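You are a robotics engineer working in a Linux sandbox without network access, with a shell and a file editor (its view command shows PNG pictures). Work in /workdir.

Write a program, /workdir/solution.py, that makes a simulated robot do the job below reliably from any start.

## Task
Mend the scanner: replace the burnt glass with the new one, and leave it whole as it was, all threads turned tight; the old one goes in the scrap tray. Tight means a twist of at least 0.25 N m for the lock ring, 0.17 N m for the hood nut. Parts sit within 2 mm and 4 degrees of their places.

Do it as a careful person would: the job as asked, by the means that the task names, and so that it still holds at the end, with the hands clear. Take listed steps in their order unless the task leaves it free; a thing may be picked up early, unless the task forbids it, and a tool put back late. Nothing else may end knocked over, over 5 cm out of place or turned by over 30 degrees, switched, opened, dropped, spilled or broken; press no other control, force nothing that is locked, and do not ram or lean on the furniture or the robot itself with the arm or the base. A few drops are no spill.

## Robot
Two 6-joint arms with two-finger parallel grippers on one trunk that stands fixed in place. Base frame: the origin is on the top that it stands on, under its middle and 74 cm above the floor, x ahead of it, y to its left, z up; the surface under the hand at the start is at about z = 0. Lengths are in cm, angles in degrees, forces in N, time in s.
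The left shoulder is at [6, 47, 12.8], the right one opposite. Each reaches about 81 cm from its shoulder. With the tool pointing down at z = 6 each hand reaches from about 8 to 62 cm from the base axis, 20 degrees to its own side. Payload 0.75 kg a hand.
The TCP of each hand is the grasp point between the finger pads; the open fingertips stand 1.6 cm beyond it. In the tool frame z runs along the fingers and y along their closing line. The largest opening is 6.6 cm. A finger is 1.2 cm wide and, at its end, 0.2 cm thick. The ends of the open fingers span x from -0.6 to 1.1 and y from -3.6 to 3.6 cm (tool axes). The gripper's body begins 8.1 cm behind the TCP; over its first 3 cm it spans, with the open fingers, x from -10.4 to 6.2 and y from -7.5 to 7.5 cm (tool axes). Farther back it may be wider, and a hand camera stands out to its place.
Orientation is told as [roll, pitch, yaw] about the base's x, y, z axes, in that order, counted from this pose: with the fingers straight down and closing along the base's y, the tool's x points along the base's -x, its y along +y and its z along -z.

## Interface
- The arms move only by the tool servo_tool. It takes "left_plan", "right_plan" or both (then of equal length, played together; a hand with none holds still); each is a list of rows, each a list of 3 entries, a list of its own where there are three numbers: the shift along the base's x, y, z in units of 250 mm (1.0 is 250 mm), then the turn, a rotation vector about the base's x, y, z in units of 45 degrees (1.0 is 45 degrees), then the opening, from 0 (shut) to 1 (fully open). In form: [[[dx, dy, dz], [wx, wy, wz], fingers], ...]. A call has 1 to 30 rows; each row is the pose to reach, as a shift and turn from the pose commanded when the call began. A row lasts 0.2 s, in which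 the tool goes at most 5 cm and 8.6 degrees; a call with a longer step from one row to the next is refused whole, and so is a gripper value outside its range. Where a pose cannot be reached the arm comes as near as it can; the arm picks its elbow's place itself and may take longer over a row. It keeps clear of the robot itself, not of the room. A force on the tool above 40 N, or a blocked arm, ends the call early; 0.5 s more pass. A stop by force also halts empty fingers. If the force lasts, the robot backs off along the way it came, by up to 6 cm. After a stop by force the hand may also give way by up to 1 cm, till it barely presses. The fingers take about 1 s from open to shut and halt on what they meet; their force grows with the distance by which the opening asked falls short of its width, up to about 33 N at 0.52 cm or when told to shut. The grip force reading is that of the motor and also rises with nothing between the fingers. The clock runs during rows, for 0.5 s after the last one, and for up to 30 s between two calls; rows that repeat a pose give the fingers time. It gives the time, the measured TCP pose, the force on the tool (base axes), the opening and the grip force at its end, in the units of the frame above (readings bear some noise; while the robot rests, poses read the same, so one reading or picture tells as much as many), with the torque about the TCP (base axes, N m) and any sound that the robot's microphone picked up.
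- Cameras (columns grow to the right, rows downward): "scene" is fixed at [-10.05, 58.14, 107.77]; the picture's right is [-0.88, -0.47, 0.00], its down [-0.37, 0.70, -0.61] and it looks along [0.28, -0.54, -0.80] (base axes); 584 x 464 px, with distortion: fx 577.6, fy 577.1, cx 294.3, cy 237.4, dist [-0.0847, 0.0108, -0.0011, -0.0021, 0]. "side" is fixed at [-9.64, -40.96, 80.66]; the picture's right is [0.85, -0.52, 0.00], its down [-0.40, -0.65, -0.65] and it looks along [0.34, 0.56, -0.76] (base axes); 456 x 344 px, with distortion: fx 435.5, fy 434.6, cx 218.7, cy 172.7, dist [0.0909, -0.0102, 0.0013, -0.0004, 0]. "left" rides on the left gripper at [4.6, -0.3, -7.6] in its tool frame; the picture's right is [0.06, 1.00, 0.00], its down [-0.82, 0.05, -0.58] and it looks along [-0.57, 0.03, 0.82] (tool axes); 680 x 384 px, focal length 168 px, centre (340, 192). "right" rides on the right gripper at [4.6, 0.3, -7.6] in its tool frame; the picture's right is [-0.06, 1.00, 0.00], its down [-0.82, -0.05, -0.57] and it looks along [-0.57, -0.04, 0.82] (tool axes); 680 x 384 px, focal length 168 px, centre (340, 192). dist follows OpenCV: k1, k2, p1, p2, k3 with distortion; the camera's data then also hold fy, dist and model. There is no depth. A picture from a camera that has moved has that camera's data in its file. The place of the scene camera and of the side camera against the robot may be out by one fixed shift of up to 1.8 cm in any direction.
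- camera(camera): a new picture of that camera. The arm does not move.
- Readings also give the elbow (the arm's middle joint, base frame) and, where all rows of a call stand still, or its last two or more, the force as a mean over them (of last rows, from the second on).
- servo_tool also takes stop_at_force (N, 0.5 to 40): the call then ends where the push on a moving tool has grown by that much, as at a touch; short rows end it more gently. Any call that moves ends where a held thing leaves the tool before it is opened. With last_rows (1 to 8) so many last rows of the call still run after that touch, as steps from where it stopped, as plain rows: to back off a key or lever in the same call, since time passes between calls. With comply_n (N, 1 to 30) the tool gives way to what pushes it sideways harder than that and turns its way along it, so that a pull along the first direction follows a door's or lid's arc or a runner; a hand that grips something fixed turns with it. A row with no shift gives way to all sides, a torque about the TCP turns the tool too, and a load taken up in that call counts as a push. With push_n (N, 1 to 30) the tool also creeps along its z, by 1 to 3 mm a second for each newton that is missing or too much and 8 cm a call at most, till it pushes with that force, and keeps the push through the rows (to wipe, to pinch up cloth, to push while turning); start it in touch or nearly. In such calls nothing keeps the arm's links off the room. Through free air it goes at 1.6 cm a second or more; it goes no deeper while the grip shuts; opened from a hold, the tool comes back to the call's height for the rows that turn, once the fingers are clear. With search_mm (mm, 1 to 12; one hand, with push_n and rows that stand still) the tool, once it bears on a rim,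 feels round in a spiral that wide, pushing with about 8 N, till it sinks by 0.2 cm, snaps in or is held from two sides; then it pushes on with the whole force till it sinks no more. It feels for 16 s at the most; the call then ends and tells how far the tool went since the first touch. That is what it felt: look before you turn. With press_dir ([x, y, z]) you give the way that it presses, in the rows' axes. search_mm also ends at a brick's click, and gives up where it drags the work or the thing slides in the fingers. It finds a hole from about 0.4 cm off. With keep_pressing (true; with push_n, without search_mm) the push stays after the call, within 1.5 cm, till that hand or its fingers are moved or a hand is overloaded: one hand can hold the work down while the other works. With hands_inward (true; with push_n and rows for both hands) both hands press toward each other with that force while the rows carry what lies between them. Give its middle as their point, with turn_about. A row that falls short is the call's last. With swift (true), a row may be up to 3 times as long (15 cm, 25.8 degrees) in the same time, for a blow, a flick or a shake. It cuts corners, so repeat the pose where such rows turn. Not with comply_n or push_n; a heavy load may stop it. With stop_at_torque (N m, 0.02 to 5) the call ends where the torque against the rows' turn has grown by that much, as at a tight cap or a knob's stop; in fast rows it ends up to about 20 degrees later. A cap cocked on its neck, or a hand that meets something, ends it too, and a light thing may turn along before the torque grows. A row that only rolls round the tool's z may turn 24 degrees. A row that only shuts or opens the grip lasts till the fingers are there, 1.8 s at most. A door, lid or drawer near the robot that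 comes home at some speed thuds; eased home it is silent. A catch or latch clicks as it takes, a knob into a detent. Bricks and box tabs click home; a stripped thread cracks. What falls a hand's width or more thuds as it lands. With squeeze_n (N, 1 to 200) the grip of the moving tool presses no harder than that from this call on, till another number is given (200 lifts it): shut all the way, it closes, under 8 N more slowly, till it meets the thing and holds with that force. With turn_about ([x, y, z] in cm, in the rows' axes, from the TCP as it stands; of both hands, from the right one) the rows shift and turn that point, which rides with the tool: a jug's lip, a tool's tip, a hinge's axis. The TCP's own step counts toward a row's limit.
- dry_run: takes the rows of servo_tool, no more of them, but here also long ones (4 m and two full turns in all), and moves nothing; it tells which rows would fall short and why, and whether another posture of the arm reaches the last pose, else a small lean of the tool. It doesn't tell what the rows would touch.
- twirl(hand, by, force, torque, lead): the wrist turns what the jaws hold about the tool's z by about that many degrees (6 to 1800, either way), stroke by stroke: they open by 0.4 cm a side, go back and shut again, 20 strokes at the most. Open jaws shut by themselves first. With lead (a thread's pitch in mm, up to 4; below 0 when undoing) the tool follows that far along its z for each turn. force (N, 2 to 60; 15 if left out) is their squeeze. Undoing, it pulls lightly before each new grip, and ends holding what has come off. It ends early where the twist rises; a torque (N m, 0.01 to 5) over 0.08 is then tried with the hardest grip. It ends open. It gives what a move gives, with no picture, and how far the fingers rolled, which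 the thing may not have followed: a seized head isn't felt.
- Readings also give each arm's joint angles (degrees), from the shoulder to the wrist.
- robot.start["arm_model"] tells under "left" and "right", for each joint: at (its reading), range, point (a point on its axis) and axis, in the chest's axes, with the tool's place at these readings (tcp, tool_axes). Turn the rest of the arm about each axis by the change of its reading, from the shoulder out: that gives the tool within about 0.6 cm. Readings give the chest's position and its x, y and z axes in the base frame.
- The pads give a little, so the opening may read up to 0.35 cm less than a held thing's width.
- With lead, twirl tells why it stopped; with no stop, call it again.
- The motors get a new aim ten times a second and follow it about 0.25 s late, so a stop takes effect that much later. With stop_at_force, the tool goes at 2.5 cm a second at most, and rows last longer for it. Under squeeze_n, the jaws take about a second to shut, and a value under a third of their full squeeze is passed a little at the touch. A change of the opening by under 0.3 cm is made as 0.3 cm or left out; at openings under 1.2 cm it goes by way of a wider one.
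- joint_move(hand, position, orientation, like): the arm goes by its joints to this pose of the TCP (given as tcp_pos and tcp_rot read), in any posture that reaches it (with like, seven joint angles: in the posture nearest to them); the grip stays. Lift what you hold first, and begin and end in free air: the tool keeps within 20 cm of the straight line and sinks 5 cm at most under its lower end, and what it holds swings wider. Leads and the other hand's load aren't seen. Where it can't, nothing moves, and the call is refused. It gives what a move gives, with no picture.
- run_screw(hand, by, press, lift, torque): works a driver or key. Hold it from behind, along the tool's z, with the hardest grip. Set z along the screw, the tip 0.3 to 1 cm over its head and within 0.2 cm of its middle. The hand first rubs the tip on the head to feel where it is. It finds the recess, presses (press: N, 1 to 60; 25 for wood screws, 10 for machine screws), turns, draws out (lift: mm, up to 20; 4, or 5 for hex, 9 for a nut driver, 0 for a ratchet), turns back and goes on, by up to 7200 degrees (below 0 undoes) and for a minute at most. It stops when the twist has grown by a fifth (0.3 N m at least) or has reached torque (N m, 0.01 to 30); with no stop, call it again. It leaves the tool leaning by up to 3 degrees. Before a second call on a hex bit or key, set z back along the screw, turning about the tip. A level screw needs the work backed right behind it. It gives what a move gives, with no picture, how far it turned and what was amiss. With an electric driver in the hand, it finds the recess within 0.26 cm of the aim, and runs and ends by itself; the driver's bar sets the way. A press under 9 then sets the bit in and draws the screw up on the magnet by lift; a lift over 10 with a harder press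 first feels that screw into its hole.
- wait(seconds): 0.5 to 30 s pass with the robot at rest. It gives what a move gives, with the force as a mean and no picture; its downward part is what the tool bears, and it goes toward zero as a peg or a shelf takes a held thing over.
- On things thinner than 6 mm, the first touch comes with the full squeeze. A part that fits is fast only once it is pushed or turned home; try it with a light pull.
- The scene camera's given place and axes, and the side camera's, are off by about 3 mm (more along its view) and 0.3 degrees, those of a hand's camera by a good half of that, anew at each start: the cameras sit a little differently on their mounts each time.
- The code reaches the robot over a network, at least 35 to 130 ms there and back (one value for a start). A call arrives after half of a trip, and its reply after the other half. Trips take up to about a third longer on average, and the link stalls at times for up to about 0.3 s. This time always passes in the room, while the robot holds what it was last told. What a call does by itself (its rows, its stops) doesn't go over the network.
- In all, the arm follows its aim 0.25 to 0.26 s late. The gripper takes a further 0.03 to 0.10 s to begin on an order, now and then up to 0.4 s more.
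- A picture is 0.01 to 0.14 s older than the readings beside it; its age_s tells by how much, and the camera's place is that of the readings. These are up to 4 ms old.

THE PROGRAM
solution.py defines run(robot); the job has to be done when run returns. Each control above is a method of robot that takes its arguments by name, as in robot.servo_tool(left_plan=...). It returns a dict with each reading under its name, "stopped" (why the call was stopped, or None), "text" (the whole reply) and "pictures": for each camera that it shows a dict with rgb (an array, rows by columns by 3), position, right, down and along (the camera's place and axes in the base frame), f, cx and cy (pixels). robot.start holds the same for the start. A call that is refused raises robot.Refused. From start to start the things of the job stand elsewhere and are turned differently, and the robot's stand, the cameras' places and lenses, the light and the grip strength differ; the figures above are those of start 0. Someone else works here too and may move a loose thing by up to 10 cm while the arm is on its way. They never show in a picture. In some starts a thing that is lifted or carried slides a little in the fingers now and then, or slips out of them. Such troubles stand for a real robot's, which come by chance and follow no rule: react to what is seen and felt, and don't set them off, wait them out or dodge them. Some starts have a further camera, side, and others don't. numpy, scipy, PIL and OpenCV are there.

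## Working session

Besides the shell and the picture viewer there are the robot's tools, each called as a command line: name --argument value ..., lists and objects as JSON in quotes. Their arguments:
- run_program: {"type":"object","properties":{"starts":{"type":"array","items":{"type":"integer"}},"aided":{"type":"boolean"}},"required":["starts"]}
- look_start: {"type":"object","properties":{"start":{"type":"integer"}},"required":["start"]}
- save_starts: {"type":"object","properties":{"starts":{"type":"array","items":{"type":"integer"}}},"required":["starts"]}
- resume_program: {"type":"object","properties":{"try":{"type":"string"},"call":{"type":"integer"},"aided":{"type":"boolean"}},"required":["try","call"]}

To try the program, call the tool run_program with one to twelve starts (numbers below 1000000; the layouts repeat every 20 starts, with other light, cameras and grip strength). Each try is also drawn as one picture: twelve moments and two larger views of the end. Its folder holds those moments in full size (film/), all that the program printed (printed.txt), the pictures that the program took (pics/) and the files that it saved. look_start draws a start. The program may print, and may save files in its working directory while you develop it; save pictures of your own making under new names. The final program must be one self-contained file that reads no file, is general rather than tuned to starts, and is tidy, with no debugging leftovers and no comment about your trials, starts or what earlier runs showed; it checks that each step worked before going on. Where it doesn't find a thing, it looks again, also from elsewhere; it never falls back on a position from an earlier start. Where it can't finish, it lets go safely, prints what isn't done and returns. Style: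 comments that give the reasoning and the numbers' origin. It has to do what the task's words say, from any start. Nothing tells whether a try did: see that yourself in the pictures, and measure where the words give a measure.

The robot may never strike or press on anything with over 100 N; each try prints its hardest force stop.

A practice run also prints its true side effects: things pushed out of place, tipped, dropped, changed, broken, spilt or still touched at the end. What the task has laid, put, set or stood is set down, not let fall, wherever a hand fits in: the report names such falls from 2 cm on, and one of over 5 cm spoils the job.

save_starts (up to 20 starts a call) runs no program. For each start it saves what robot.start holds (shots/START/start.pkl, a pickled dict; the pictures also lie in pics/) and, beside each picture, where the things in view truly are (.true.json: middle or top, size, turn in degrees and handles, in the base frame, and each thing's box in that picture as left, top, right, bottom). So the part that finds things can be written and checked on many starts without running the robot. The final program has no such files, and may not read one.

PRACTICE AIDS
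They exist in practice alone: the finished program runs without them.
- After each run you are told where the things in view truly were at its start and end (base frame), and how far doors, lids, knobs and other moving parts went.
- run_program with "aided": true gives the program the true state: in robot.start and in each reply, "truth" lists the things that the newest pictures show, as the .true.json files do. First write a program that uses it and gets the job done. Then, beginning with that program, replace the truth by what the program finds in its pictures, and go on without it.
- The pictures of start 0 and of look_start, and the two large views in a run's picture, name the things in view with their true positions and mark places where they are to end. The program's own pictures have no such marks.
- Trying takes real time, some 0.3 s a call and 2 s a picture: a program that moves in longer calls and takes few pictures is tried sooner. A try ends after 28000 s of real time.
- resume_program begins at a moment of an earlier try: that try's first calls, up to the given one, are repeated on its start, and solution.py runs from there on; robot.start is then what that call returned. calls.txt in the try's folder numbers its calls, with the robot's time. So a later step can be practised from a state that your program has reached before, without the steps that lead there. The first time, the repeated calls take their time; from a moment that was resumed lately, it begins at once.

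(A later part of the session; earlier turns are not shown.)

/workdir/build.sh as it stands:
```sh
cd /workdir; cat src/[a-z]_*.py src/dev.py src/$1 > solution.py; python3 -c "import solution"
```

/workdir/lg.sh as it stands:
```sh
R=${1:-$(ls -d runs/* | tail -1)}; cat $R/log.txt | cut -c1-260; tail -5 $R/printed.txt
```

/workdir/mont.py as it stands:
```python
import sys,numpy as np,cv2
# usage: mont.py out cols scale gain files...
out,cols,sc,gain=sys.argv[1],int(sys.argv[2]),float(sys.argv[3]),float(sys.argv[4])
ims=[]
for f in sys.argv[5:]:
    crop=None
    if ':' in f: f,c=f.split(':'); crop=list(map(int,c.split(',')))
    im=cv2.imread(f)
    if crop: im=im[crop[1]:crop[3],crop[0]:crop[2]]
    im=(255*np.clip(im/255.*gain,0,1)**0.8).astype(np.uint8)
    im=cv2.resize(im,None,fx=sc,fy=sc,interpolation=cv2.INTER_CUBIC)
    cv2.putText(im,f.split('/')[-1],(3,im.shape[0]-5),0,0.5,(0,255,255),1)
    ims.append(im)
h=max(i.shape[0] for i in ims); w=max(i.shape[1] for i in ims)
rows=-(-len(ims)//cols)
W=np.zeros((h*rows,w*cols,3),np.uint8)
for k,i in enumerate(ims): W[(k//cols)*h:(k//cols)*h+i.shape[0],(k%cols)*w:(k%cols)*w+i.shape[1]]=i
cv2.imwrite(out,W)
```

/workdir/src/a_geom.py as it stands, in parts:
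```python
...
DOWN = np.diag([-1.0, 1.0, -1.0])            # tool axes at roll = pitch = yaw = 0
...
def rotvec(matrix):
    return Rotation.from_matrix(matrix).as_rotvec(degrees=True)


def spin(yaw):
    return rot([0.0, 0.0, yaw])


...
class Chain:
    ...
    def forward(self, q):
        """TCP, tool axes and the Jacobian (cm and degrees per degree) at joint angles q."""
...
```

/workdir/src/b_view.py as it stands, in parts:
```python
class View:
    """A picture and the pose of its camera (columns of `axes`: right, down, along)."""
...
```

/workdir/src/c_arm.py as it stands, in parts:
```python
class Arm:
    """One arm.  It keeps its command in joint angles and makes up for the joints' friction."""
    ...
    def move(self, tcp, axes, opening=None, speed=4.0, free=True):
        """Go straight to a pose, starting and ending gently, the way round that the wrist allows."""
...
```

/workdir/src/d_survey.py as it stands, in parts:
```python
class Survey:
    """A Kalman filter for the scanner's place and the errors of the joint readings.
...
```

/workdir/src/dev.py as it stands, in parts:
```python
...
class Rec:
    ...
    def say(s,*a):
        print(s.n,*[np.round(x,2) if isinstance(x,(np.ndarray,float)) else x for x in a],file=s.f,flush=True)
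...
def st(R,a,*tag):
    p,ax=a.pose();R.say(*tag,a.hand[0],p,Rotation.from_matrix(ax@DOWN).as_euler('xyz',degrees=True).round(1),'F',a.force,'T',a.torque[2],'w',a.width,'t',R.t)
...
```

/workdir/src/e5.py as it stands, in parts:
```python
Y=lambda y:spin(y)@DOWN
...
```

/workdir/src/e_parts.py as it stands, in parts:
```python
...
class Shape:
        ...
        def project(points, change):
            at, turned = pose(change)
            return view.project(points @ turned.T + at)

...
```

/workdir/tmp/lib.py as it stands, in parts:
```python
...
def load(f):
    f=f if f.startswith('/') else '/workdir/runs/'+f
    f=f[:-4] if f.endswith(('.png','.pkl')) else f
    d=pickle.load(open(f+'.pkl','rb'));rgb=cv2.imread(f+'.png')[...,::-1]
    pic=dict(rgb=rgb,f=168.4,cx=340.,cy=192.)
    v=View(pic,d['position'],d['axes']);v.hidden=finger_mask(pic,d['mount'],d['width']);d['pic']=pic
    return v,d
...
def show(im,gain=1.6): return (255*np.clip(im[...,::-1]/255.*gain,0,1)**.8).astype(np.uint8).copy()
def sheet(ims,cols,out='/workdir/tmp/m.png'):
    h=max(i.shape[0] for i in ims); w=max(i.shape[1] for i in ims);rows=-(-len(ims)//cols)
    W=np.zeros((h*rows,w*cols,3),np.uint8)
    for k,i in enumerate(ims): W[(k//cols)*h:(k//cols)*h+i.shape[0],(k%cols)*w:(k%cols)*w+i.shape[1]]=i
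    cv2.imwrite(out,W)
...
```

View /workdir/tmp/m.png

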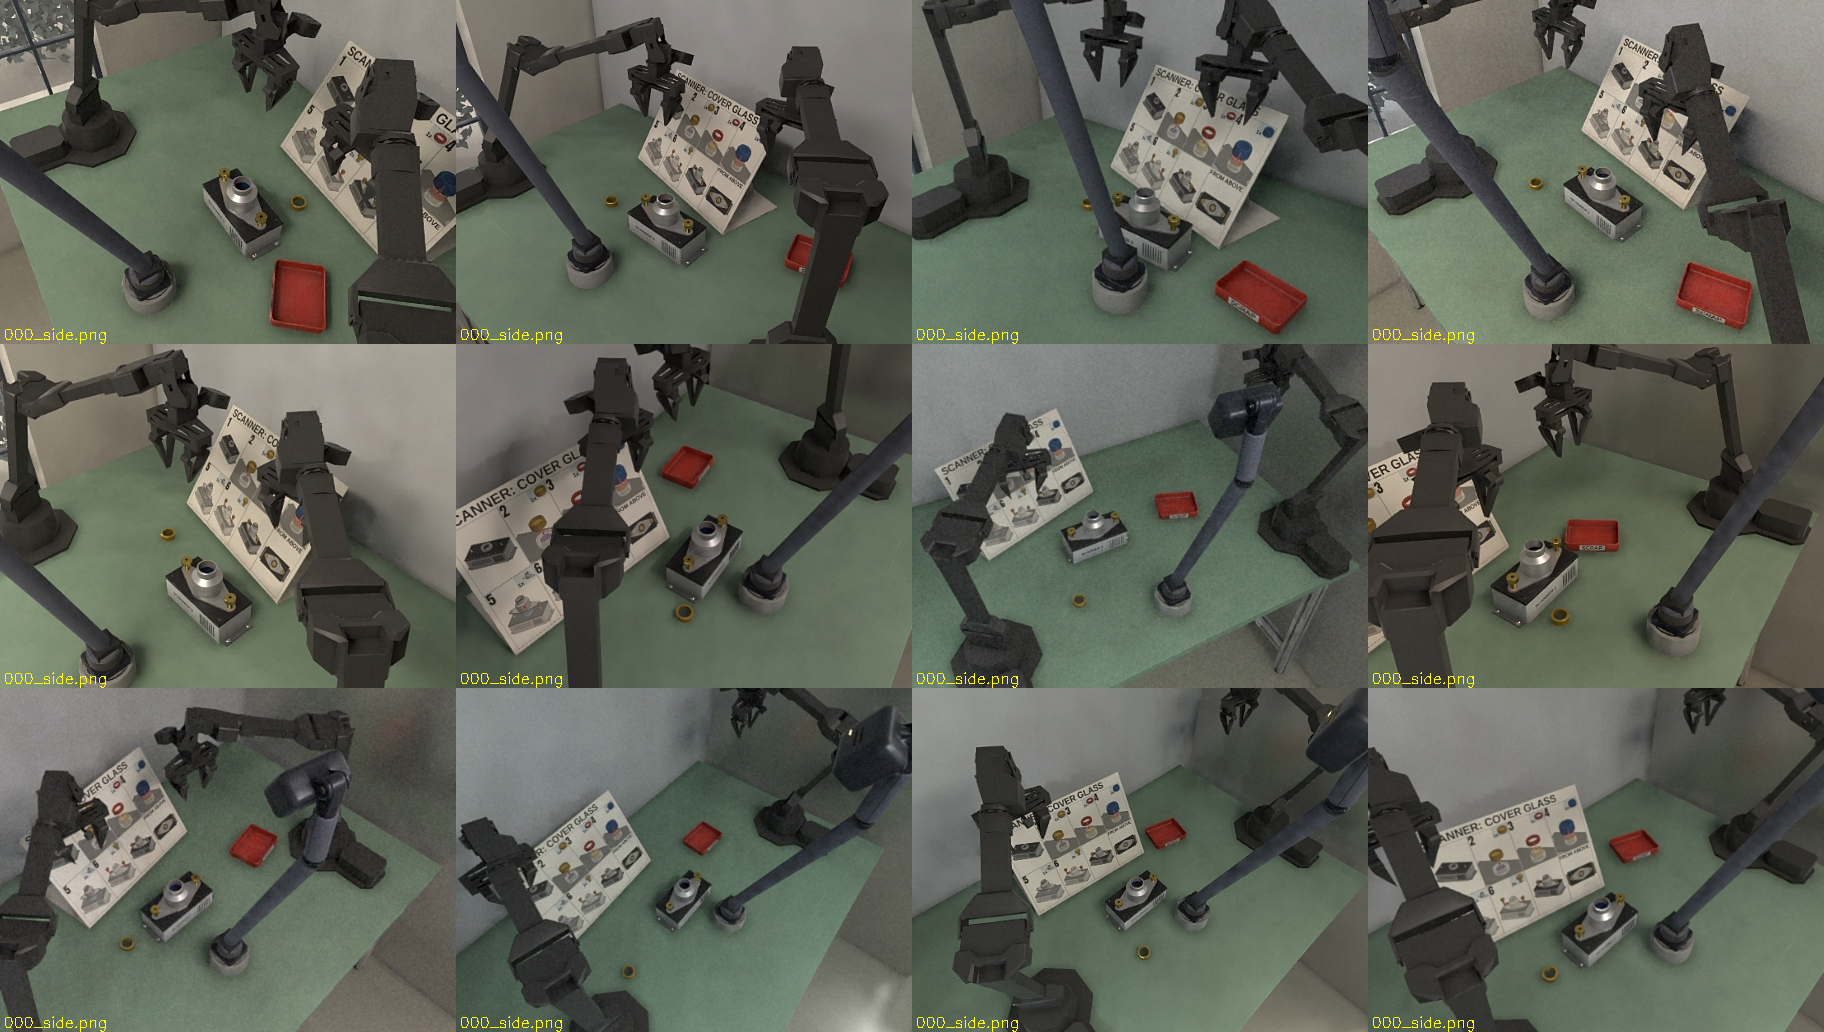

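```bash
cd /workdir; grep -h -E "low|wig|pull|turn" runs/010_start0/log.txt runs/013_start0/log.txt | cut -c1-200 | head -120; cat src/e2.py | head -60
```

```text
31    low [24.48  5.03  8.26] [ 0.3 -0.7 -0.5]
32    low [24.51  4.9   8.18] [0.8 0.6 0.8]
34    low [24.47  5.    7.86] [-0.1  1.2  0.6]
35    low [24.51  5.    7.74] [-0.8  1.3  2.6]
36    low [24.48  5.02  7.33] [-0.3  1.   3. ]
37    low [24.48  5.01  7.32] [ 0.1 -0.5  3.9]
38    low [24.47  4.99  7.29] [-2.1  3.6 10.7]
49    low [24.63  5.19  8.09] [-0.6  1.  -0.2]
50    low [24.6   5.07  7.9 ] [-0.4 -1.2  1.2]
52    low [24.58  5.15  7.79] [-1.   0.5  8.3]
71    low [24.25  5.32  8.13] [ 2.3 -4.3 -0.8]
74    low [24.31  5.11  7.91] [-1.9  3.7 -0.6]
77    low [24.42  5.13  7.57] [ 2.  -3.7 -0.7]
78    low [24.42  5.14  7.55] [ 2.8 -4.6  2.4]
79    low [24.4   5.13  7.35] [ 2.7 -2.6  1.1]
80    low [24.4   5.14  7.31] [ 2.1 -1.6  3.1]
81    low [24.38  5.12  7.3 ] [ 3.  -3.3  6.2]
99    low [24.76  4.98  8.26] [-1.2 -0.2  0.7]
100    low [24.77  5.01  8.12] [-0.5 -0.9  0.5]
101    low [24.81  5.    7.89] [-0.9 -1.4  1.5]
102    low [24.81  5.    7.82] [-0.8 -1.3  8.2]
108    low [24.56  4.95  7.98] [-0.8  1.1 -0.1]
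109    low [24.47  4.93  7.9 ] [ 1.2 -2.3 -0.2]
110    low [24.48  4.93  7.87] [ 1.1 -1.5  3.8]
111    low [24.46  5.08  7.43] [-0.5 -0.9  1.3]
112    low [24.41  4.99  7.4 ] [-2.1  4.5  3.3]
113    low [24.42  4.98  7.39] [-0.7  1.7  8.7]
142    low [24.41  4.97  9.23] [-1.3  3.1  0. ]
145    low [24.49  4.9   8.92] [-0.3  0.2  0.8]
148    low [24.56  4.89  8.57] [-1.5  0.7  0.5]
149    low [24.58  4.86  8.54] [-0.7  0.1  2.5]
150    low [24.52  4.95  8.25] [0.3 0.  0.9]
151    low [24.48  5.11  8.15] [ 0.5 -2.5  1.6]
152    low [24.49  5.07  8.14] [-1.1  3.8  5.6]
153    low [24.49  5.02  8.13] [-0.8  3.6  8.8]
164    low [24.69  5.17  9.27] [ 0.2 -0.9  1.3]
165    low [24.67  5.19  8.98] [-0.4  1.   1.1]
166    low [24.65  5.19  8.68] [0.7 0.8 0.4]
167    low [24.72  5.05  8.67] [ 2.  -2.6  2.5]
170    low [24.55  5.1   8.2 ] [-2.2  3.7  2.4]
171    low [24.57  5.02  8.18] [ 0.5 -2.5  3.2]
172    low [24.57  5.04  8.17] [ 0.5 -3.9  4.3]
173    low [24.57  5.06  8.17] [-3.5  2.3  6.9]
186    low [24.27  5.18  9.28] [ 2.  -3.9  0.3]
187    low [24.28  5.21  9.07] [ 0.6 -0.6  1.5]
188    low [24.31  5.11  8.96] [-0.6 -1.2  2.6]
191    low [24.35  5.12  8.73] [-0.3  1.4  1.2]
193    low [24.35  5.14  8.59] [-0.1 -0.6  1. ]
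194    low [24.34  5.2   8.33] [-0.5 -0.4  2.9]
195    low [24.34  5.18  8.29] [ 1.  -0.8 10.7]
201    low [24.37  4.84  9.21] [-1.5  3.6  0. ]
204    low [24.46  5.07  8.95] [ 2.1 -4.3 -0.2]
207    low [24.54  5.1   8.77] [-0.3  0.7  1.3]
209    low [24.5   5.02  8.63] [-0.9  2.6  2.2]
210    low [24.52  5.01  8.3 ] [1.1 1.6 0.9]
211    low [24.52  4.9   8.21] [ 2.  -1.8  3. ]
212    low [24.52  4.92  8.22] [-0.1 -1.4  6.3]
243    low [24.56  5.07  9.49] [ 0.4 -0.9 -0.2]
246    low [24.45  4.91  9.22] [0.2 1.  1.2]
249    low [24.47  4.88  9.02] [-0.2  0.6  0.4]
252    low [24.43  4.92  8.6 ] [ 1.  -2.6 -0.3]
255    low [24.52  4.93  8.53] [ 0.6 -0.1  1.3]
256    low [24.5   4.93  8.35] [ 0.2 -0.5  0.6]
257    low [24.37  5.03  7.99] [-0.8  0.6 -0.4]
260    low [24.43  5.07  7.56] [-1.9  2.4 -0.5]
261    low [24.44  5.    7.36] [ 0.5  3.3 -1.1]
262    low [24.42  4.98  7.33] [-1.4  3.2  9.7]
275    low [24.59  5.23  9.36] [-1.   4.1 -1. ]
278    low [24.68  5.09  9.06] [-0.1  0.1  0.2]
279    low [24.66  5.13  8.94] [ 0.4 -0.6  0. ]
280    low [24.65  5.11  8.78] [ 0.4 -0.6  0.3]
281    low [24.58  5.29  8.31] [ 0.4 -1.8  0.6]
283    low [24.81  5.26  8.03] [ 1.4 -1.1  0.7]
285    low [24.54  5.29  7.81] [-0.4  1.3  0.2]
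288    low [24.61  5.05  7.78] [-2.   2.2  2.9]
291    low [24.66  5.12  7.78] [-0.7  1.4  7.5]
21 turn 40.65 gap -0.66 tw 0.21 [ 0.8 -2.2  0.5] 5.25
22 turn 35.31 gap -0.32 tw 0.3 [-1.2 -1.8  0.3] 5.25
24 turn 30.89 gap -0.9 tw 0.41 [ 0.  -0.8  0.3] 5.25
25 turn 25.63 gap -0.65 tw 0.49 [-1.  -1.3 -1. ] 5.25
26 turn 21.3 gap -1.31 tw 0.65 [ 1.2 -2.8  0.1] 5.25
55    low [24.47  5.    7.54] [-0.2 -0.2  1.1] -0.0
56    low [24.43  5.02  7.18] [-0.3 -1.7  0.5] -0.06
57    low [24.45  5.07  6.93] [ 0.1 -0.7  0.2] -0.01
58    low [24.44  5.05  6.64] [-0.3  0.   0.3] -0.0
59    low [24.47  4.99  6.42] [-0.3 -0.5  0.8] 0.08
60    low [24.47  4.98  6.25] [ 0.1 -0.3  3.9] 0.2
61    low [24.49  4.92  6.21] [-0.4  1.9  7. ] 0.46
95    low [24.6  11.88  7.71] [0.5 0.3 1.2] 0.14
96    low [24.57 11.92  7.36] [ 0.5 -0.8  0.7] 0.1
97    low [24.56 11.92  7.18] [ 0.6 -0.1  5.2] 0.22
98    low [24.56 11.91  7.18] [-0.2  1.2 11.1] 0.52
100 turn l [24.41 11.81 10.57] [ 0.2 -0.2 26.1] F [-0.3 -2.4 10.7] T 0.1 w 2.26 t 1005.4
102   pull l [24.24 12.25 10.56] [ 1.5 -0.4 25.6] F [-0.9  1.3 -1.1] T 0.05 w 2.26 t 1006.4
104 turn l [24.36 11.83 10.55] [  0.2   0.2 -49.2] F [0.1 0.7 7.3] T 0.08 w 2.26 t 1008.6
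106   pull l [24.12 12.29 10.58] [  0.6   1.6 -49.5] F [-2.1  2.9 -2.2] T 0.05 w 2.26 t 1009.6
108 turn l [24.31 11.88 10.56] [  -0.2    0.3 -124. ] F [-0.9  0.   6.9] T 0.07 w 2.26 t 1011.7
110   pull l [24.15 12.34 10.58] [  -1.4    1.1 -124.5] F [-0.4  1.9 -0.7] T 0.05 w 2.26 t 1012.8
112 turn l [24.3  11.95 10.56] [ -0.6  -0.3 160.8] F [-1.6  2.9  7.4] T 0.05 w 2.26 t 1014.8
114   pull l [24.11 12.28 10.6 ] [ -1.5  -1.2 160.3] F [-1.3  2.2 -0.9] T 0.06 w 2.26 t 1015.9
def cyl(c,*rs):
    return np.vstack([circle([c[0],c[1],z],r) for r,z in rs])
def exp(R):
    th={t['name']:t for t in R.truth};c=np.array(th['air hood']['centre']);c[2]=0
    S=Survey();S.state[:2]=c[:2];S.cov[:3,:3]*=1e-4
    L,Rt=Arm(R,'left',S),Arm(R,'right',S)
    sol={'hood':[cyl([0,0],(3.25,6.2),(3.25,10.3),(2.2,12.6)),np.vstack([cyl([0,y],(1.2,6.6)) for y in(-7,7)]+[cyl([0,0],(3.25,6.6))])],
      'n1':[cyl([0,7],(.6,6.6),(1.2,8.4),(1.2,9.4))],'n-1':[cyl([0,-7],(.6,6.6),(1.2,8.4),(1.2,9.4))],'ring':[cyl([0,0],(2.7,7.1),(2.7,9.6))]}
    Y=lambda y:spin(y)@DOWN
    def fix(a,tag,reaches=(5,2),names=()):
        v=a.look();n=S.update(v,a,sum(sol.values(),[]),reaches);keep(R,a,v,tag);R.say('fix',tag,n,S.offsets(a.hand),R.tr(*names))
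    def pic(a,tag,*names):
        v=a.look();keep(R,a,v,tag);R.say('pic',tag,R.tr(*names))
    def go(a,p,yaw,op=None,fine=False,**k):
        a.move(np.array(p,float),Y(yaw),op,**k)
        if fine:
            n=R.n;ok=a.settle(np.array(p,float),Y(yaw));st(R,a,'settled',ok,R.n-n)
    def unscrew(a,p,yaw,op,name,pitch=.1):
        a.relax()
        a.stroke((-160*a.roll_sense-a.q[5])*a.roll_sense);tot=0
        for i in range(12):
            a.stroke(320,pitch*320/360,opening=0);tot+=320;z=a.pose()[0][2];st(R,a,'turn',tot)
            up=a.rise(.7);a.send([a.command+up]*2);st(R,a,'  pull')
            if a.pose()[0][2]>z+.25: return
            a.send([a.command-up]);a.stroke(-320,opening=op);st(R,a,'  back')
            if name!='hood nut': pic(a,'tw',name)
        raise Trouble('not off')
    def park(a,p,yaw,z,op,name):
        go(a,[p[0],p[1],a.pose()[0][2]],yaw);go(a,[p[0],p[1],z+1],yaw,fine=True);pic(a,'park',name)
        go(a,[p[0],p[1],z-.3],yaw,speed=.4);st(R,a,'down');a.grip(op);pic(a,'let',name)
        go(a,[p[0],p[1],z+4],yaw,speed=1.5);pic(a,'left',name);go(a,[p[0],p[1],17],yaw)
    Rt.move(np.array([22,-33,24.]),Y(60));L.move(np.array([22,30,24.]),Y(-60))
    for a,s in((L,1),(Rt,-1)):
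        go(a,c+[0,3*s,19],-45*s);fix(a,'cal',(16,8,4,2))
        go(a,c+[0,0,17],20*s);fix(a,'cal',(6,3,2))
        go(a,c+[0,7*s,15],-75*s);fix(a,'cal')
        p=c+[0,7*s,12.5];go(a,p,-45*s,3.8,True);fix(a,'nut')
        p=c+[0,7*s,9.9];go(a,p,-45*s,None,True,speed=1);fix(a,'nut');a.settle(p,Y(-45*s));st(R,a,'at')
        unscrew(a,p,0,3.6,'hood nut');del sol[f'n{s}']
        p,ax=a.pose();a.move(p+[0,0,4],ax,speed=1.5);pic(a,'up','hood nut')
        go(a,c+[0,7*s,14],-45*s,None,True);fix(a,'held',names=['hood nut'])
        go(a,c+[0,7*s,12],-45*s,None,True);fix(a,'held',names=['hood nut'])
        go(a,c+[0,7*s,14],-45*s);park(a,c+[-10,9*s,0],-45*s,9.9-6.6,3.8,'hood nut')
        if s==1: go(a,[22,30,24],-60)
        else: go(a,[22,-33,24],60)
    a=L;go(a,c+[0,0,17],-30,6.6,True);fix(a,'hood')
    go(a,c+[0,0,13.1],-30,None,True,speed=1);fix(a,'hood');a.settle(c+[0,0,13.1],Y(-30));a.relax();a.grip(0);st(R,a,'hood');pic(a,'hoodheld','air hood')
    go(a,c+[0,0,14.5],-30,speed=.5);st(R,a,'up');pic(a,'hoodup','air hood');go(a,c+[0,0,18],-30,speed=1);st(R,a,'up');pic(a,'hoodup','air hood');del sol['hood']
    park(a,c+[-6,25,0],-30,13.1-6.2,6.6,'air hood')
    for p,yaw in(([0,0,17],-45),([-5,0,13],0),([0,8,13],-90),([0,0,13],-45)):
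        go(a,c+p,yaw,6.6);fix(a,'ring')
    go(a,c+[0,0,9.9],-45,None,True,speed=1);fix(a,'ring');a.settle(c+[0,0,9.9],Y(-45));st(R,a,'at')
    unscrew(a,p,0,6.6,'lock ring',.15);del sol['ring']
    p,ax=a.pose();a.move(p+[0,0,4],ax,speed=1.5);pic(a,'up','lock ring','seal ring')
    go(a,c+[0,0,14],-45,None,True);fix(a,'held',names=['lock ring'])
    park(a,c+[3,18,0],-45,9.9-7.1,6.6,'lock ring')
    sol['ring']=[cyl([0,0],(2.3,6.2),(2.3,9.3))]
    for p,yaw in(([0,0,17],-45),([-5,0,12],0),([0,7,12],-90),([0,0,12],-45)):
        go(a,c+p,yaw,6.6);fix(a,'seal')
```

```bash
cd /workdir; grep -h -i -A3 "dry_run" runs/00[2-7]*/printed.txt | head -40 | cut -c1-400; ls runs/007_start4 runs/002_start0| head -60; python3 mont.py tmp/m.png 3 1.3 1.2 shots/14/pics/000_side.png shots/15/pics/000_side.png shots/12/pics/000_side.png shots/2/pics/000_side.png shots/19/pics/000_side.png shots/18/pics/000_side.png
```

```text
runs/002_start0:
calls.txt
film
film.png
log.pkl
pics
printed.txt
solution.py

runs/007_start4:
calls.txt
film
film.png
log.pkl
log.txt
pics
printed.txt
rec.pkl
solution.py
```

View /workdir/tmp/m.png

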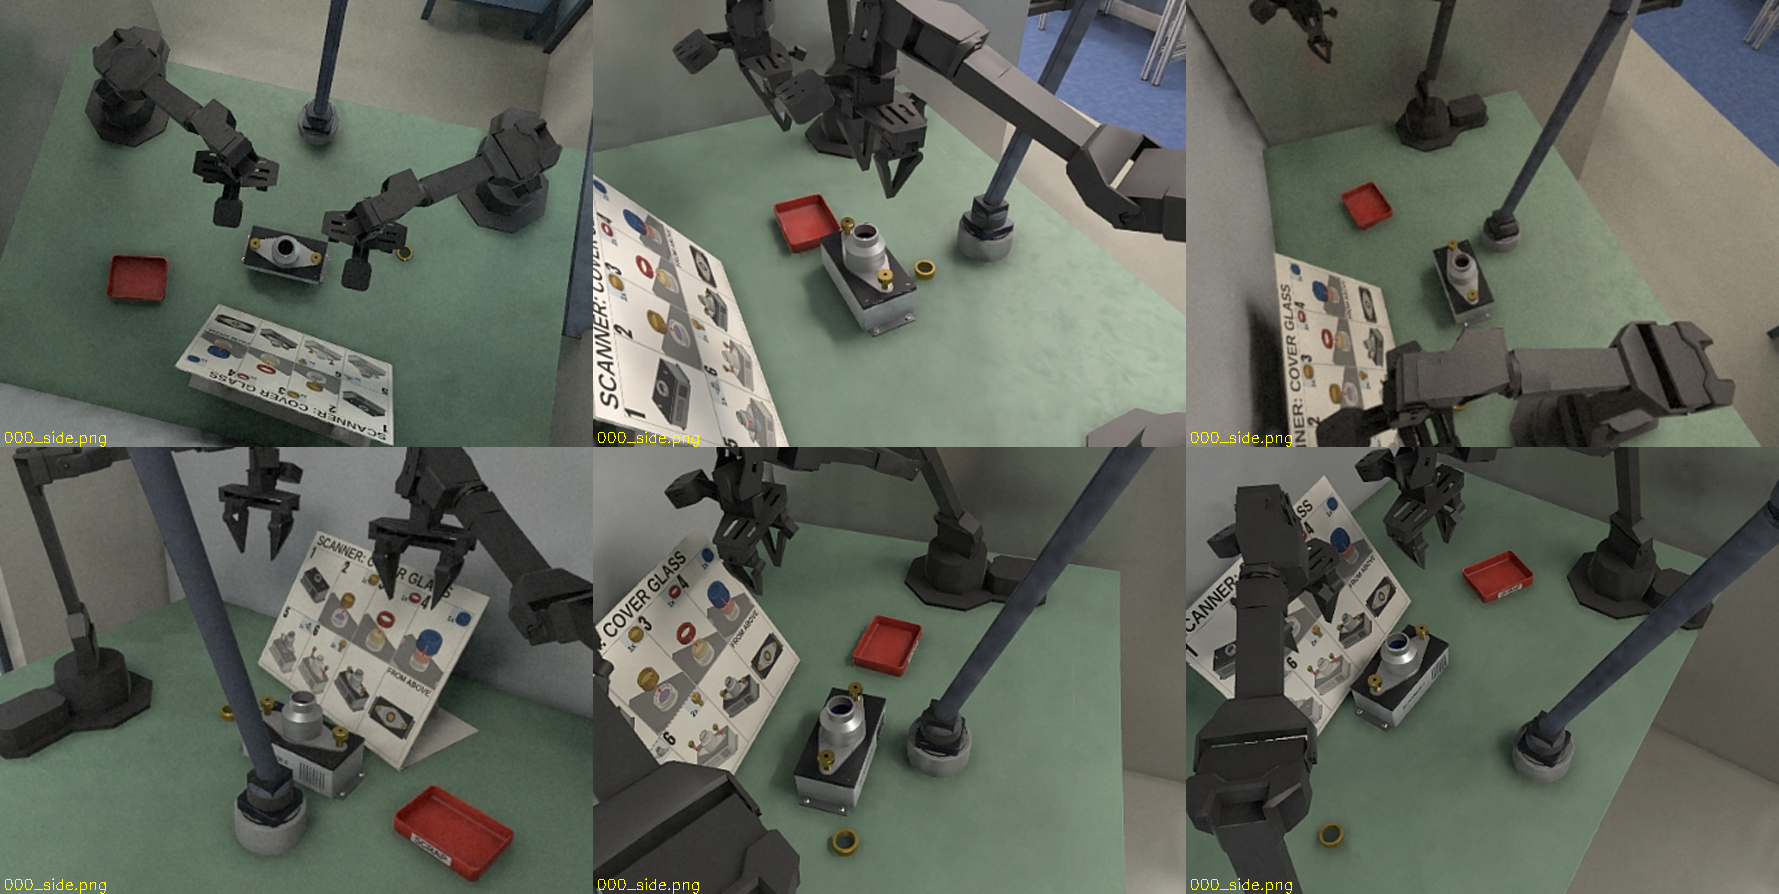

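```bash
cd /workdir; grep -l dry_run runs/*/solution.py; python3 - <<'E'
import pickle,glob
for f in sorted(glob.glob('runs/*/log.pkl')):
    L=pickle.load(open(f,'rb'))
    for e in L:
        try:
            if e[0] in('dry_run','joint_move'): print(f,e[0],str(e[1])[:200],str(e[2])[:600])
            elif e[2].get('stopped'): print(f,e[0],e[2]['stopped'])
        except Exception as x: pass
E
cat runs/013_start0/printed.txt | tail; head -5 runs/013_start0/calls.txt; grep -h '!!' runs/*/log.txt | cut -c1-300 | sed 's/^[0-9]* //' | sort | uniq -c | sort -rn | head -20
```

```text
runs/008_start0/solution.py
runs/009_start0/solution.py
runs/010_start0/solution.py
runs/011_start0/solution.py
runs/012_start0/solution.py
runs/013_start0/solution.py
runs/005_start0/log.pkl twirl the grip shut on nothing
runs/005_start0/log.pkl twirl the jaws are shut, and hold nothing
runs/005_start0/log.pkl twirl the jaws are shut, and hold nothing
runs/005_start0/log.pkl twirl the jaws are shut, and hold nothing
runs/005_start0/log.pkl twirl the jaws are shut, and hold nothing
runs/005_start0/log.pkl twirl the jaws are shut, and hold nothing
1 3.4 s servo_tool
2 6.9 s servo_tool
3 9.5 s servo_tool
4 9.5 s camera
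5 13.1 s servo_tool
```

```bash
cd /workdir/tmp; cat > lf.py <<'E'
from lib import *
T=pickle.load(open('T.pkl','rb'));ims=[]
for k,cam in((14,'side'),(2,'side'),(0,'scene'),(3,'scene'),(12,'side'),(6,'side')):
    s=pickle.load(open(f'../shots/{k}/start.pkl','rb'));v=View(s['pictures'][cam]);t=T[k]['leaflet']
    im=cv2.resize(show(v.rgb,1.2),None,fx=1.3,fy=1.3);A=spin(t['yaw']+90);c=np.array([*t['centre'][:2],0])
    for top,col in((0,(0,0,255)),(3,(0,255,0)),(6,(255,0,0)),(9.65,(255,0,255))):
        P=np.array([[-9.65,-21,0],[top,-21,26.5],[top,21,26.5],[-9.65,21,0]])@A.T+c
        cv2.polylines(im,[np.round((v.project(P)+.5)*1.3).astype(np.int32)],True,col,1,cv2.LINE_AA)
    ims.append(im)
sheet(ims,3)
E
python3 lf.py
cd ..; cat > src/e6.py <<'E'
def exp(R):
    S=Survey();a=Arm(R,'left',S);Y=lambda y:spin(y)@DOWN
    a.move(np.array([22,30,24.]),Y(-60));st(R,a,'a')
    def dry(tag,poses):
        tcp,axes,_=a.chain.forward(a.command)
        rows=[[list((np.array(p)-tcp)/25),list(rotvec(A@axes.T)/45),1.] for p,A in poses]
        t=time.time()
        try: r=R.dry_run(left_plan=rows);R.say(tag,repr(r)[:900],time.time()-t)
        except R.Refused as e: R.say(tag,'refused',e)
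    dry('ok',[([22,20,20],Y(-60))])
    dry('far',[([22,20,20],Y(-60)),([42,-20,20],Y(-60))])
    for x,y,z in((14.5,0,9.9),(14.5,5,9.9),(14.5,-2,9.9),(14.5,12,9.9),(14.5,10,17),(0.9,19.3,2.3),(4,12.8,2.3),(13,32.7,2.3),(13,32.7,10),(11,13.7,2.3)):
        b=np.degrees(np.arctan2(y-47,x-6))
        dry(f'roll{x,y,z}',[([22,y,20],Y(b)),([x,y,z],Y(b))]+[([x,y,z],Y(b+d)) for d in list(range(20,161,20))+[100,20]+list(range(-20,-161,-20))])
E
./build.sh e6.py
```

```text
bash: ./build.sh: Permission denied
```

run_program --starts '[2]' --aided true

```text
start 2: the program crashed; ended at 5 s after 2 calls; force stops 0; side effects: none; picture: runs/014_start2/film.png
truly, at the start (base frame, cm): new glass middle [17.2, 23.1, 0.8], turned 24.0 degrees; seal ring middle [14.5, 5.0, 8.8], turned -90.0 degrees; air hood middle [14.5, 5.0, 9.4], turned -90.0 degrees; lock ring middle [14.5, 5.0, 8.3], turned -90.0 degrees; hood nut middle [14.5, 12.0, 8.0], turned -90.0 degrees; hood nut middle [14.5, -2.0, 8.0], turned -90.0 degrees; burnt glass middle [14.5, 5.0, 8.0], turned -90.0 degrees; scrap tray top [13.8, -20.8, 0.4], turned -100.0 degrees; leaflet middle [37.5, 8.1, 13.3], turned -108.0 degrees; scrap tray middle [13.8, -20.8, 1.3], turned -100.0 degrees
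truly, at the end (base frame, cm): new glass middle [17.2, 23.1, 0.8], turned 24.0 degrees; seal ring middle [14.5, 5.0, 8.8], turned -90.0 degrees; air hood middle [14.5, 5.0, 9.4], turned -90.0 degrees; lock ring middle [14.5, 5.0, 8.3], turned -90.0 degrees; hood nut middle [14.5, 12.0, 8.0], turned -90.0 degrees; hood nut middle [14.5, -2.0, 8.0], turned -90.0 degrees; burnt glass middle [14.5, 5.0, 8.0], turned -90.0 degrees; scrap tray top [13.8, -20.8, 0.4], turned -100.0 degrees; leaflet middle [37.5, 8.1, 13.3], turned -108.0 degrees; scrap tray middle [13.8, -20.8, 1.3], turned -100.0 degrees
Traceback (most recent call last):
  File "solution.py", line 685, in run
    try: exp(R)
         ~~~^^^
  File "solution.py", line 777, in exp
    a.sag=a.command-a.q-a.load;x.go(a,c+[0,0,13],-45,6.6,True);x.see(a,'ring');x.go(a,c+[0,0,9.9],-45,6.6,True,speed=1);x.see(a,'ring')
                               ~~~~^^^^^^^^^^^^^^^^^^^^^^^^^^^
  File "solution.py", line 722, in go
    if fine: a.settle(np.array(p,float),Y(yaw))
             ~~~~~~~~^^^^^^^^^^^^^^^^^^^^^^^^^^
  File "solution.py", line 374, in settle
    self.follow([self.q + step])
    ~~~~~~~~~~~^^^^^^^^^^^^^^^^^
  File "solution.py", line 320, in follow
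    self.send(commands, None if opening is None else [opening] * len(commands))
    ~~~~~~~~~^^^^^^^^^^^^^^^^^^^^^^^^^^^^^^^^^^^^^^^^^^^^^^^^^^^^^^^^^^^^^^^^^^
  File "solution.py", line 301, in send
    reply = self.robot.servo_tool(**{self.hand + "_plan": rows}, **options)
  File "solution.py", line 668, in f
    r=getattr(s._r,name)(**k);s.n+=1
Refused: row 1 steps farther than a row can; nothing moved
```

View /workdir/tmp/m.png

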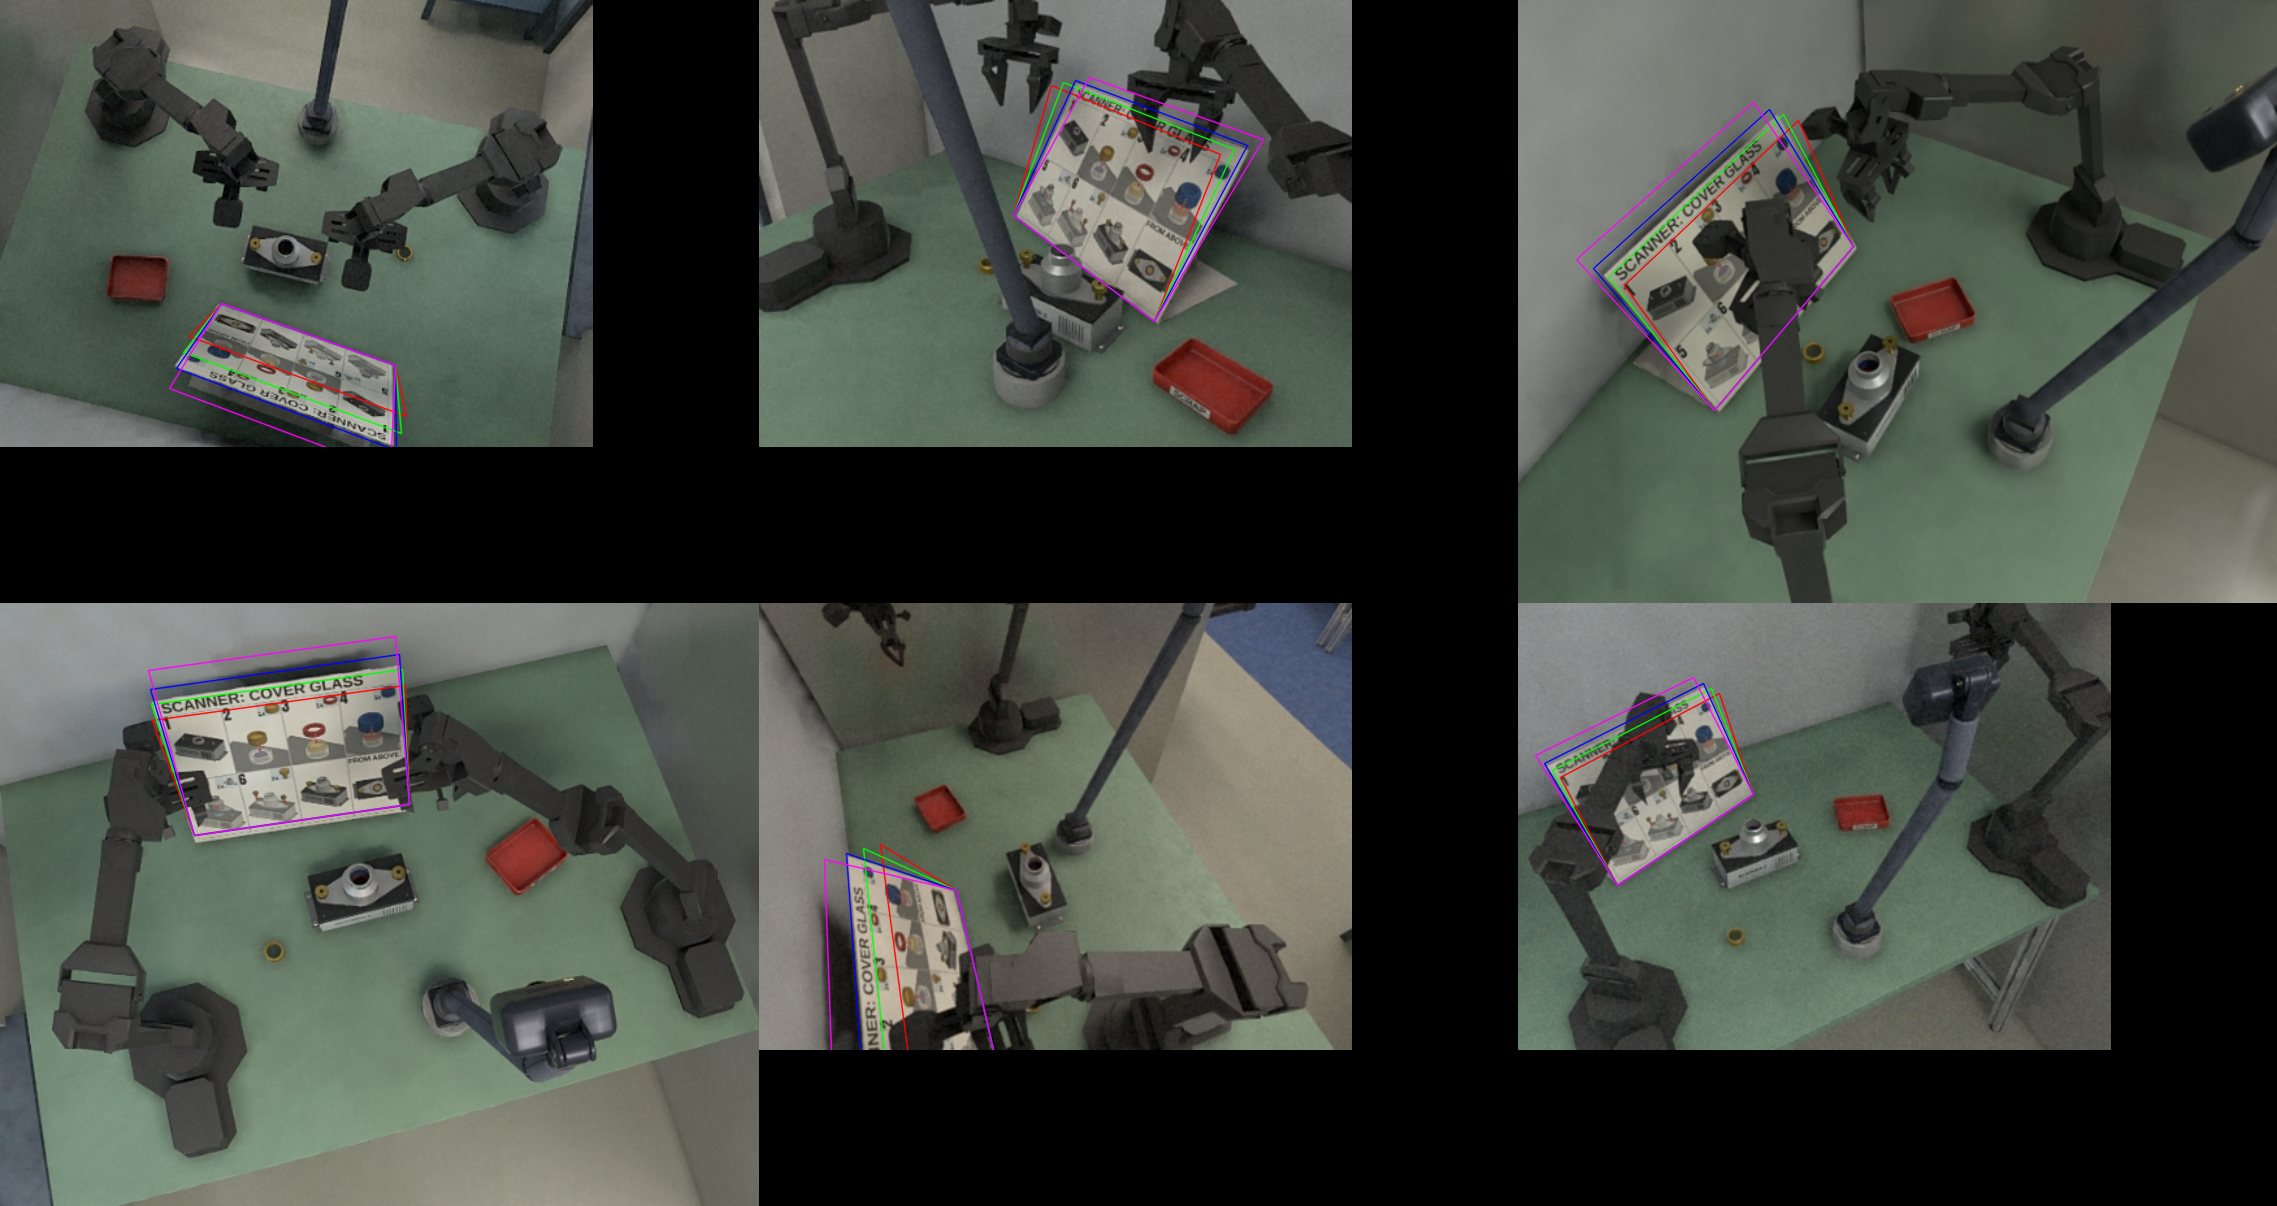

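```bash
cd /workdir; chmod +x build.sh lg.sh; ./build.sh e6.py && echo ok
```

```text
ok
```

run_program --starts '[2]' --aided true

```text
start 2: the program ran to its end; ended at 4 s after 13 calls; force stops 0; side effects: none; picture: runs/015_start2/film.png
truly, at the start (base frame, cm): new glass middle [17.2, 23.1, 0.8], turned 24.0 degrees; seal ring middle [14.5, 5.0, 8.8], turned -90.0 degrees; air hood middle [14.5, 5.0, 9.4], turned -90.0 degrees; lock ring middle [14.5, 5.0, 8.3], turned -90.0 degrees; hood nut middle [14.5, 12.0, 8.0], turned -90.0 degrees; hood nut middle [14.5, -2.0, 8.0], turned -90.0 degrees; burnt glass middle [14.5, 5.0, 8.0], turned -90.0 degrees; scrap tray top [13.8, -20.8, 0.4], turned -100.0 degrees; leaflet middle [37.5, 8.1, 13.3], turned -108.0 degrees; scrap tray middle [13.8, -20.8, 1.3], turned -100.0 degrees
truly, at the end (base frame, cm): new glass middle [17.2, 23.1, 0.8], turned 24.0 degrees; seal ring middle [14.5, 5.0, 8.8], turned -90.0 degrees; air hood middle [14.5, 5.0, 9.4], turned -90.0 degrees; lock ring middle [14.5, 5.0, 8.3], turned -90.0 degrees; hood nut middle [14.5, 12.0, 8.0], turned -90.0 degrees; hood nut middle [14.5, -2.0, 8.0], turned -90.0 degrees; burnt glass middle [14.5, 5.0, 8.0], turned -90.0 degrees; scrap tray top [13.8, -20.8, 0.4], turned -100.0 degrees; leaflet middle [37.5, 8.1, 13.3], turned -108.0 degrees; scrap tray middle [13.8, -20.8, 1.3], turned -100.0 degrees
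```

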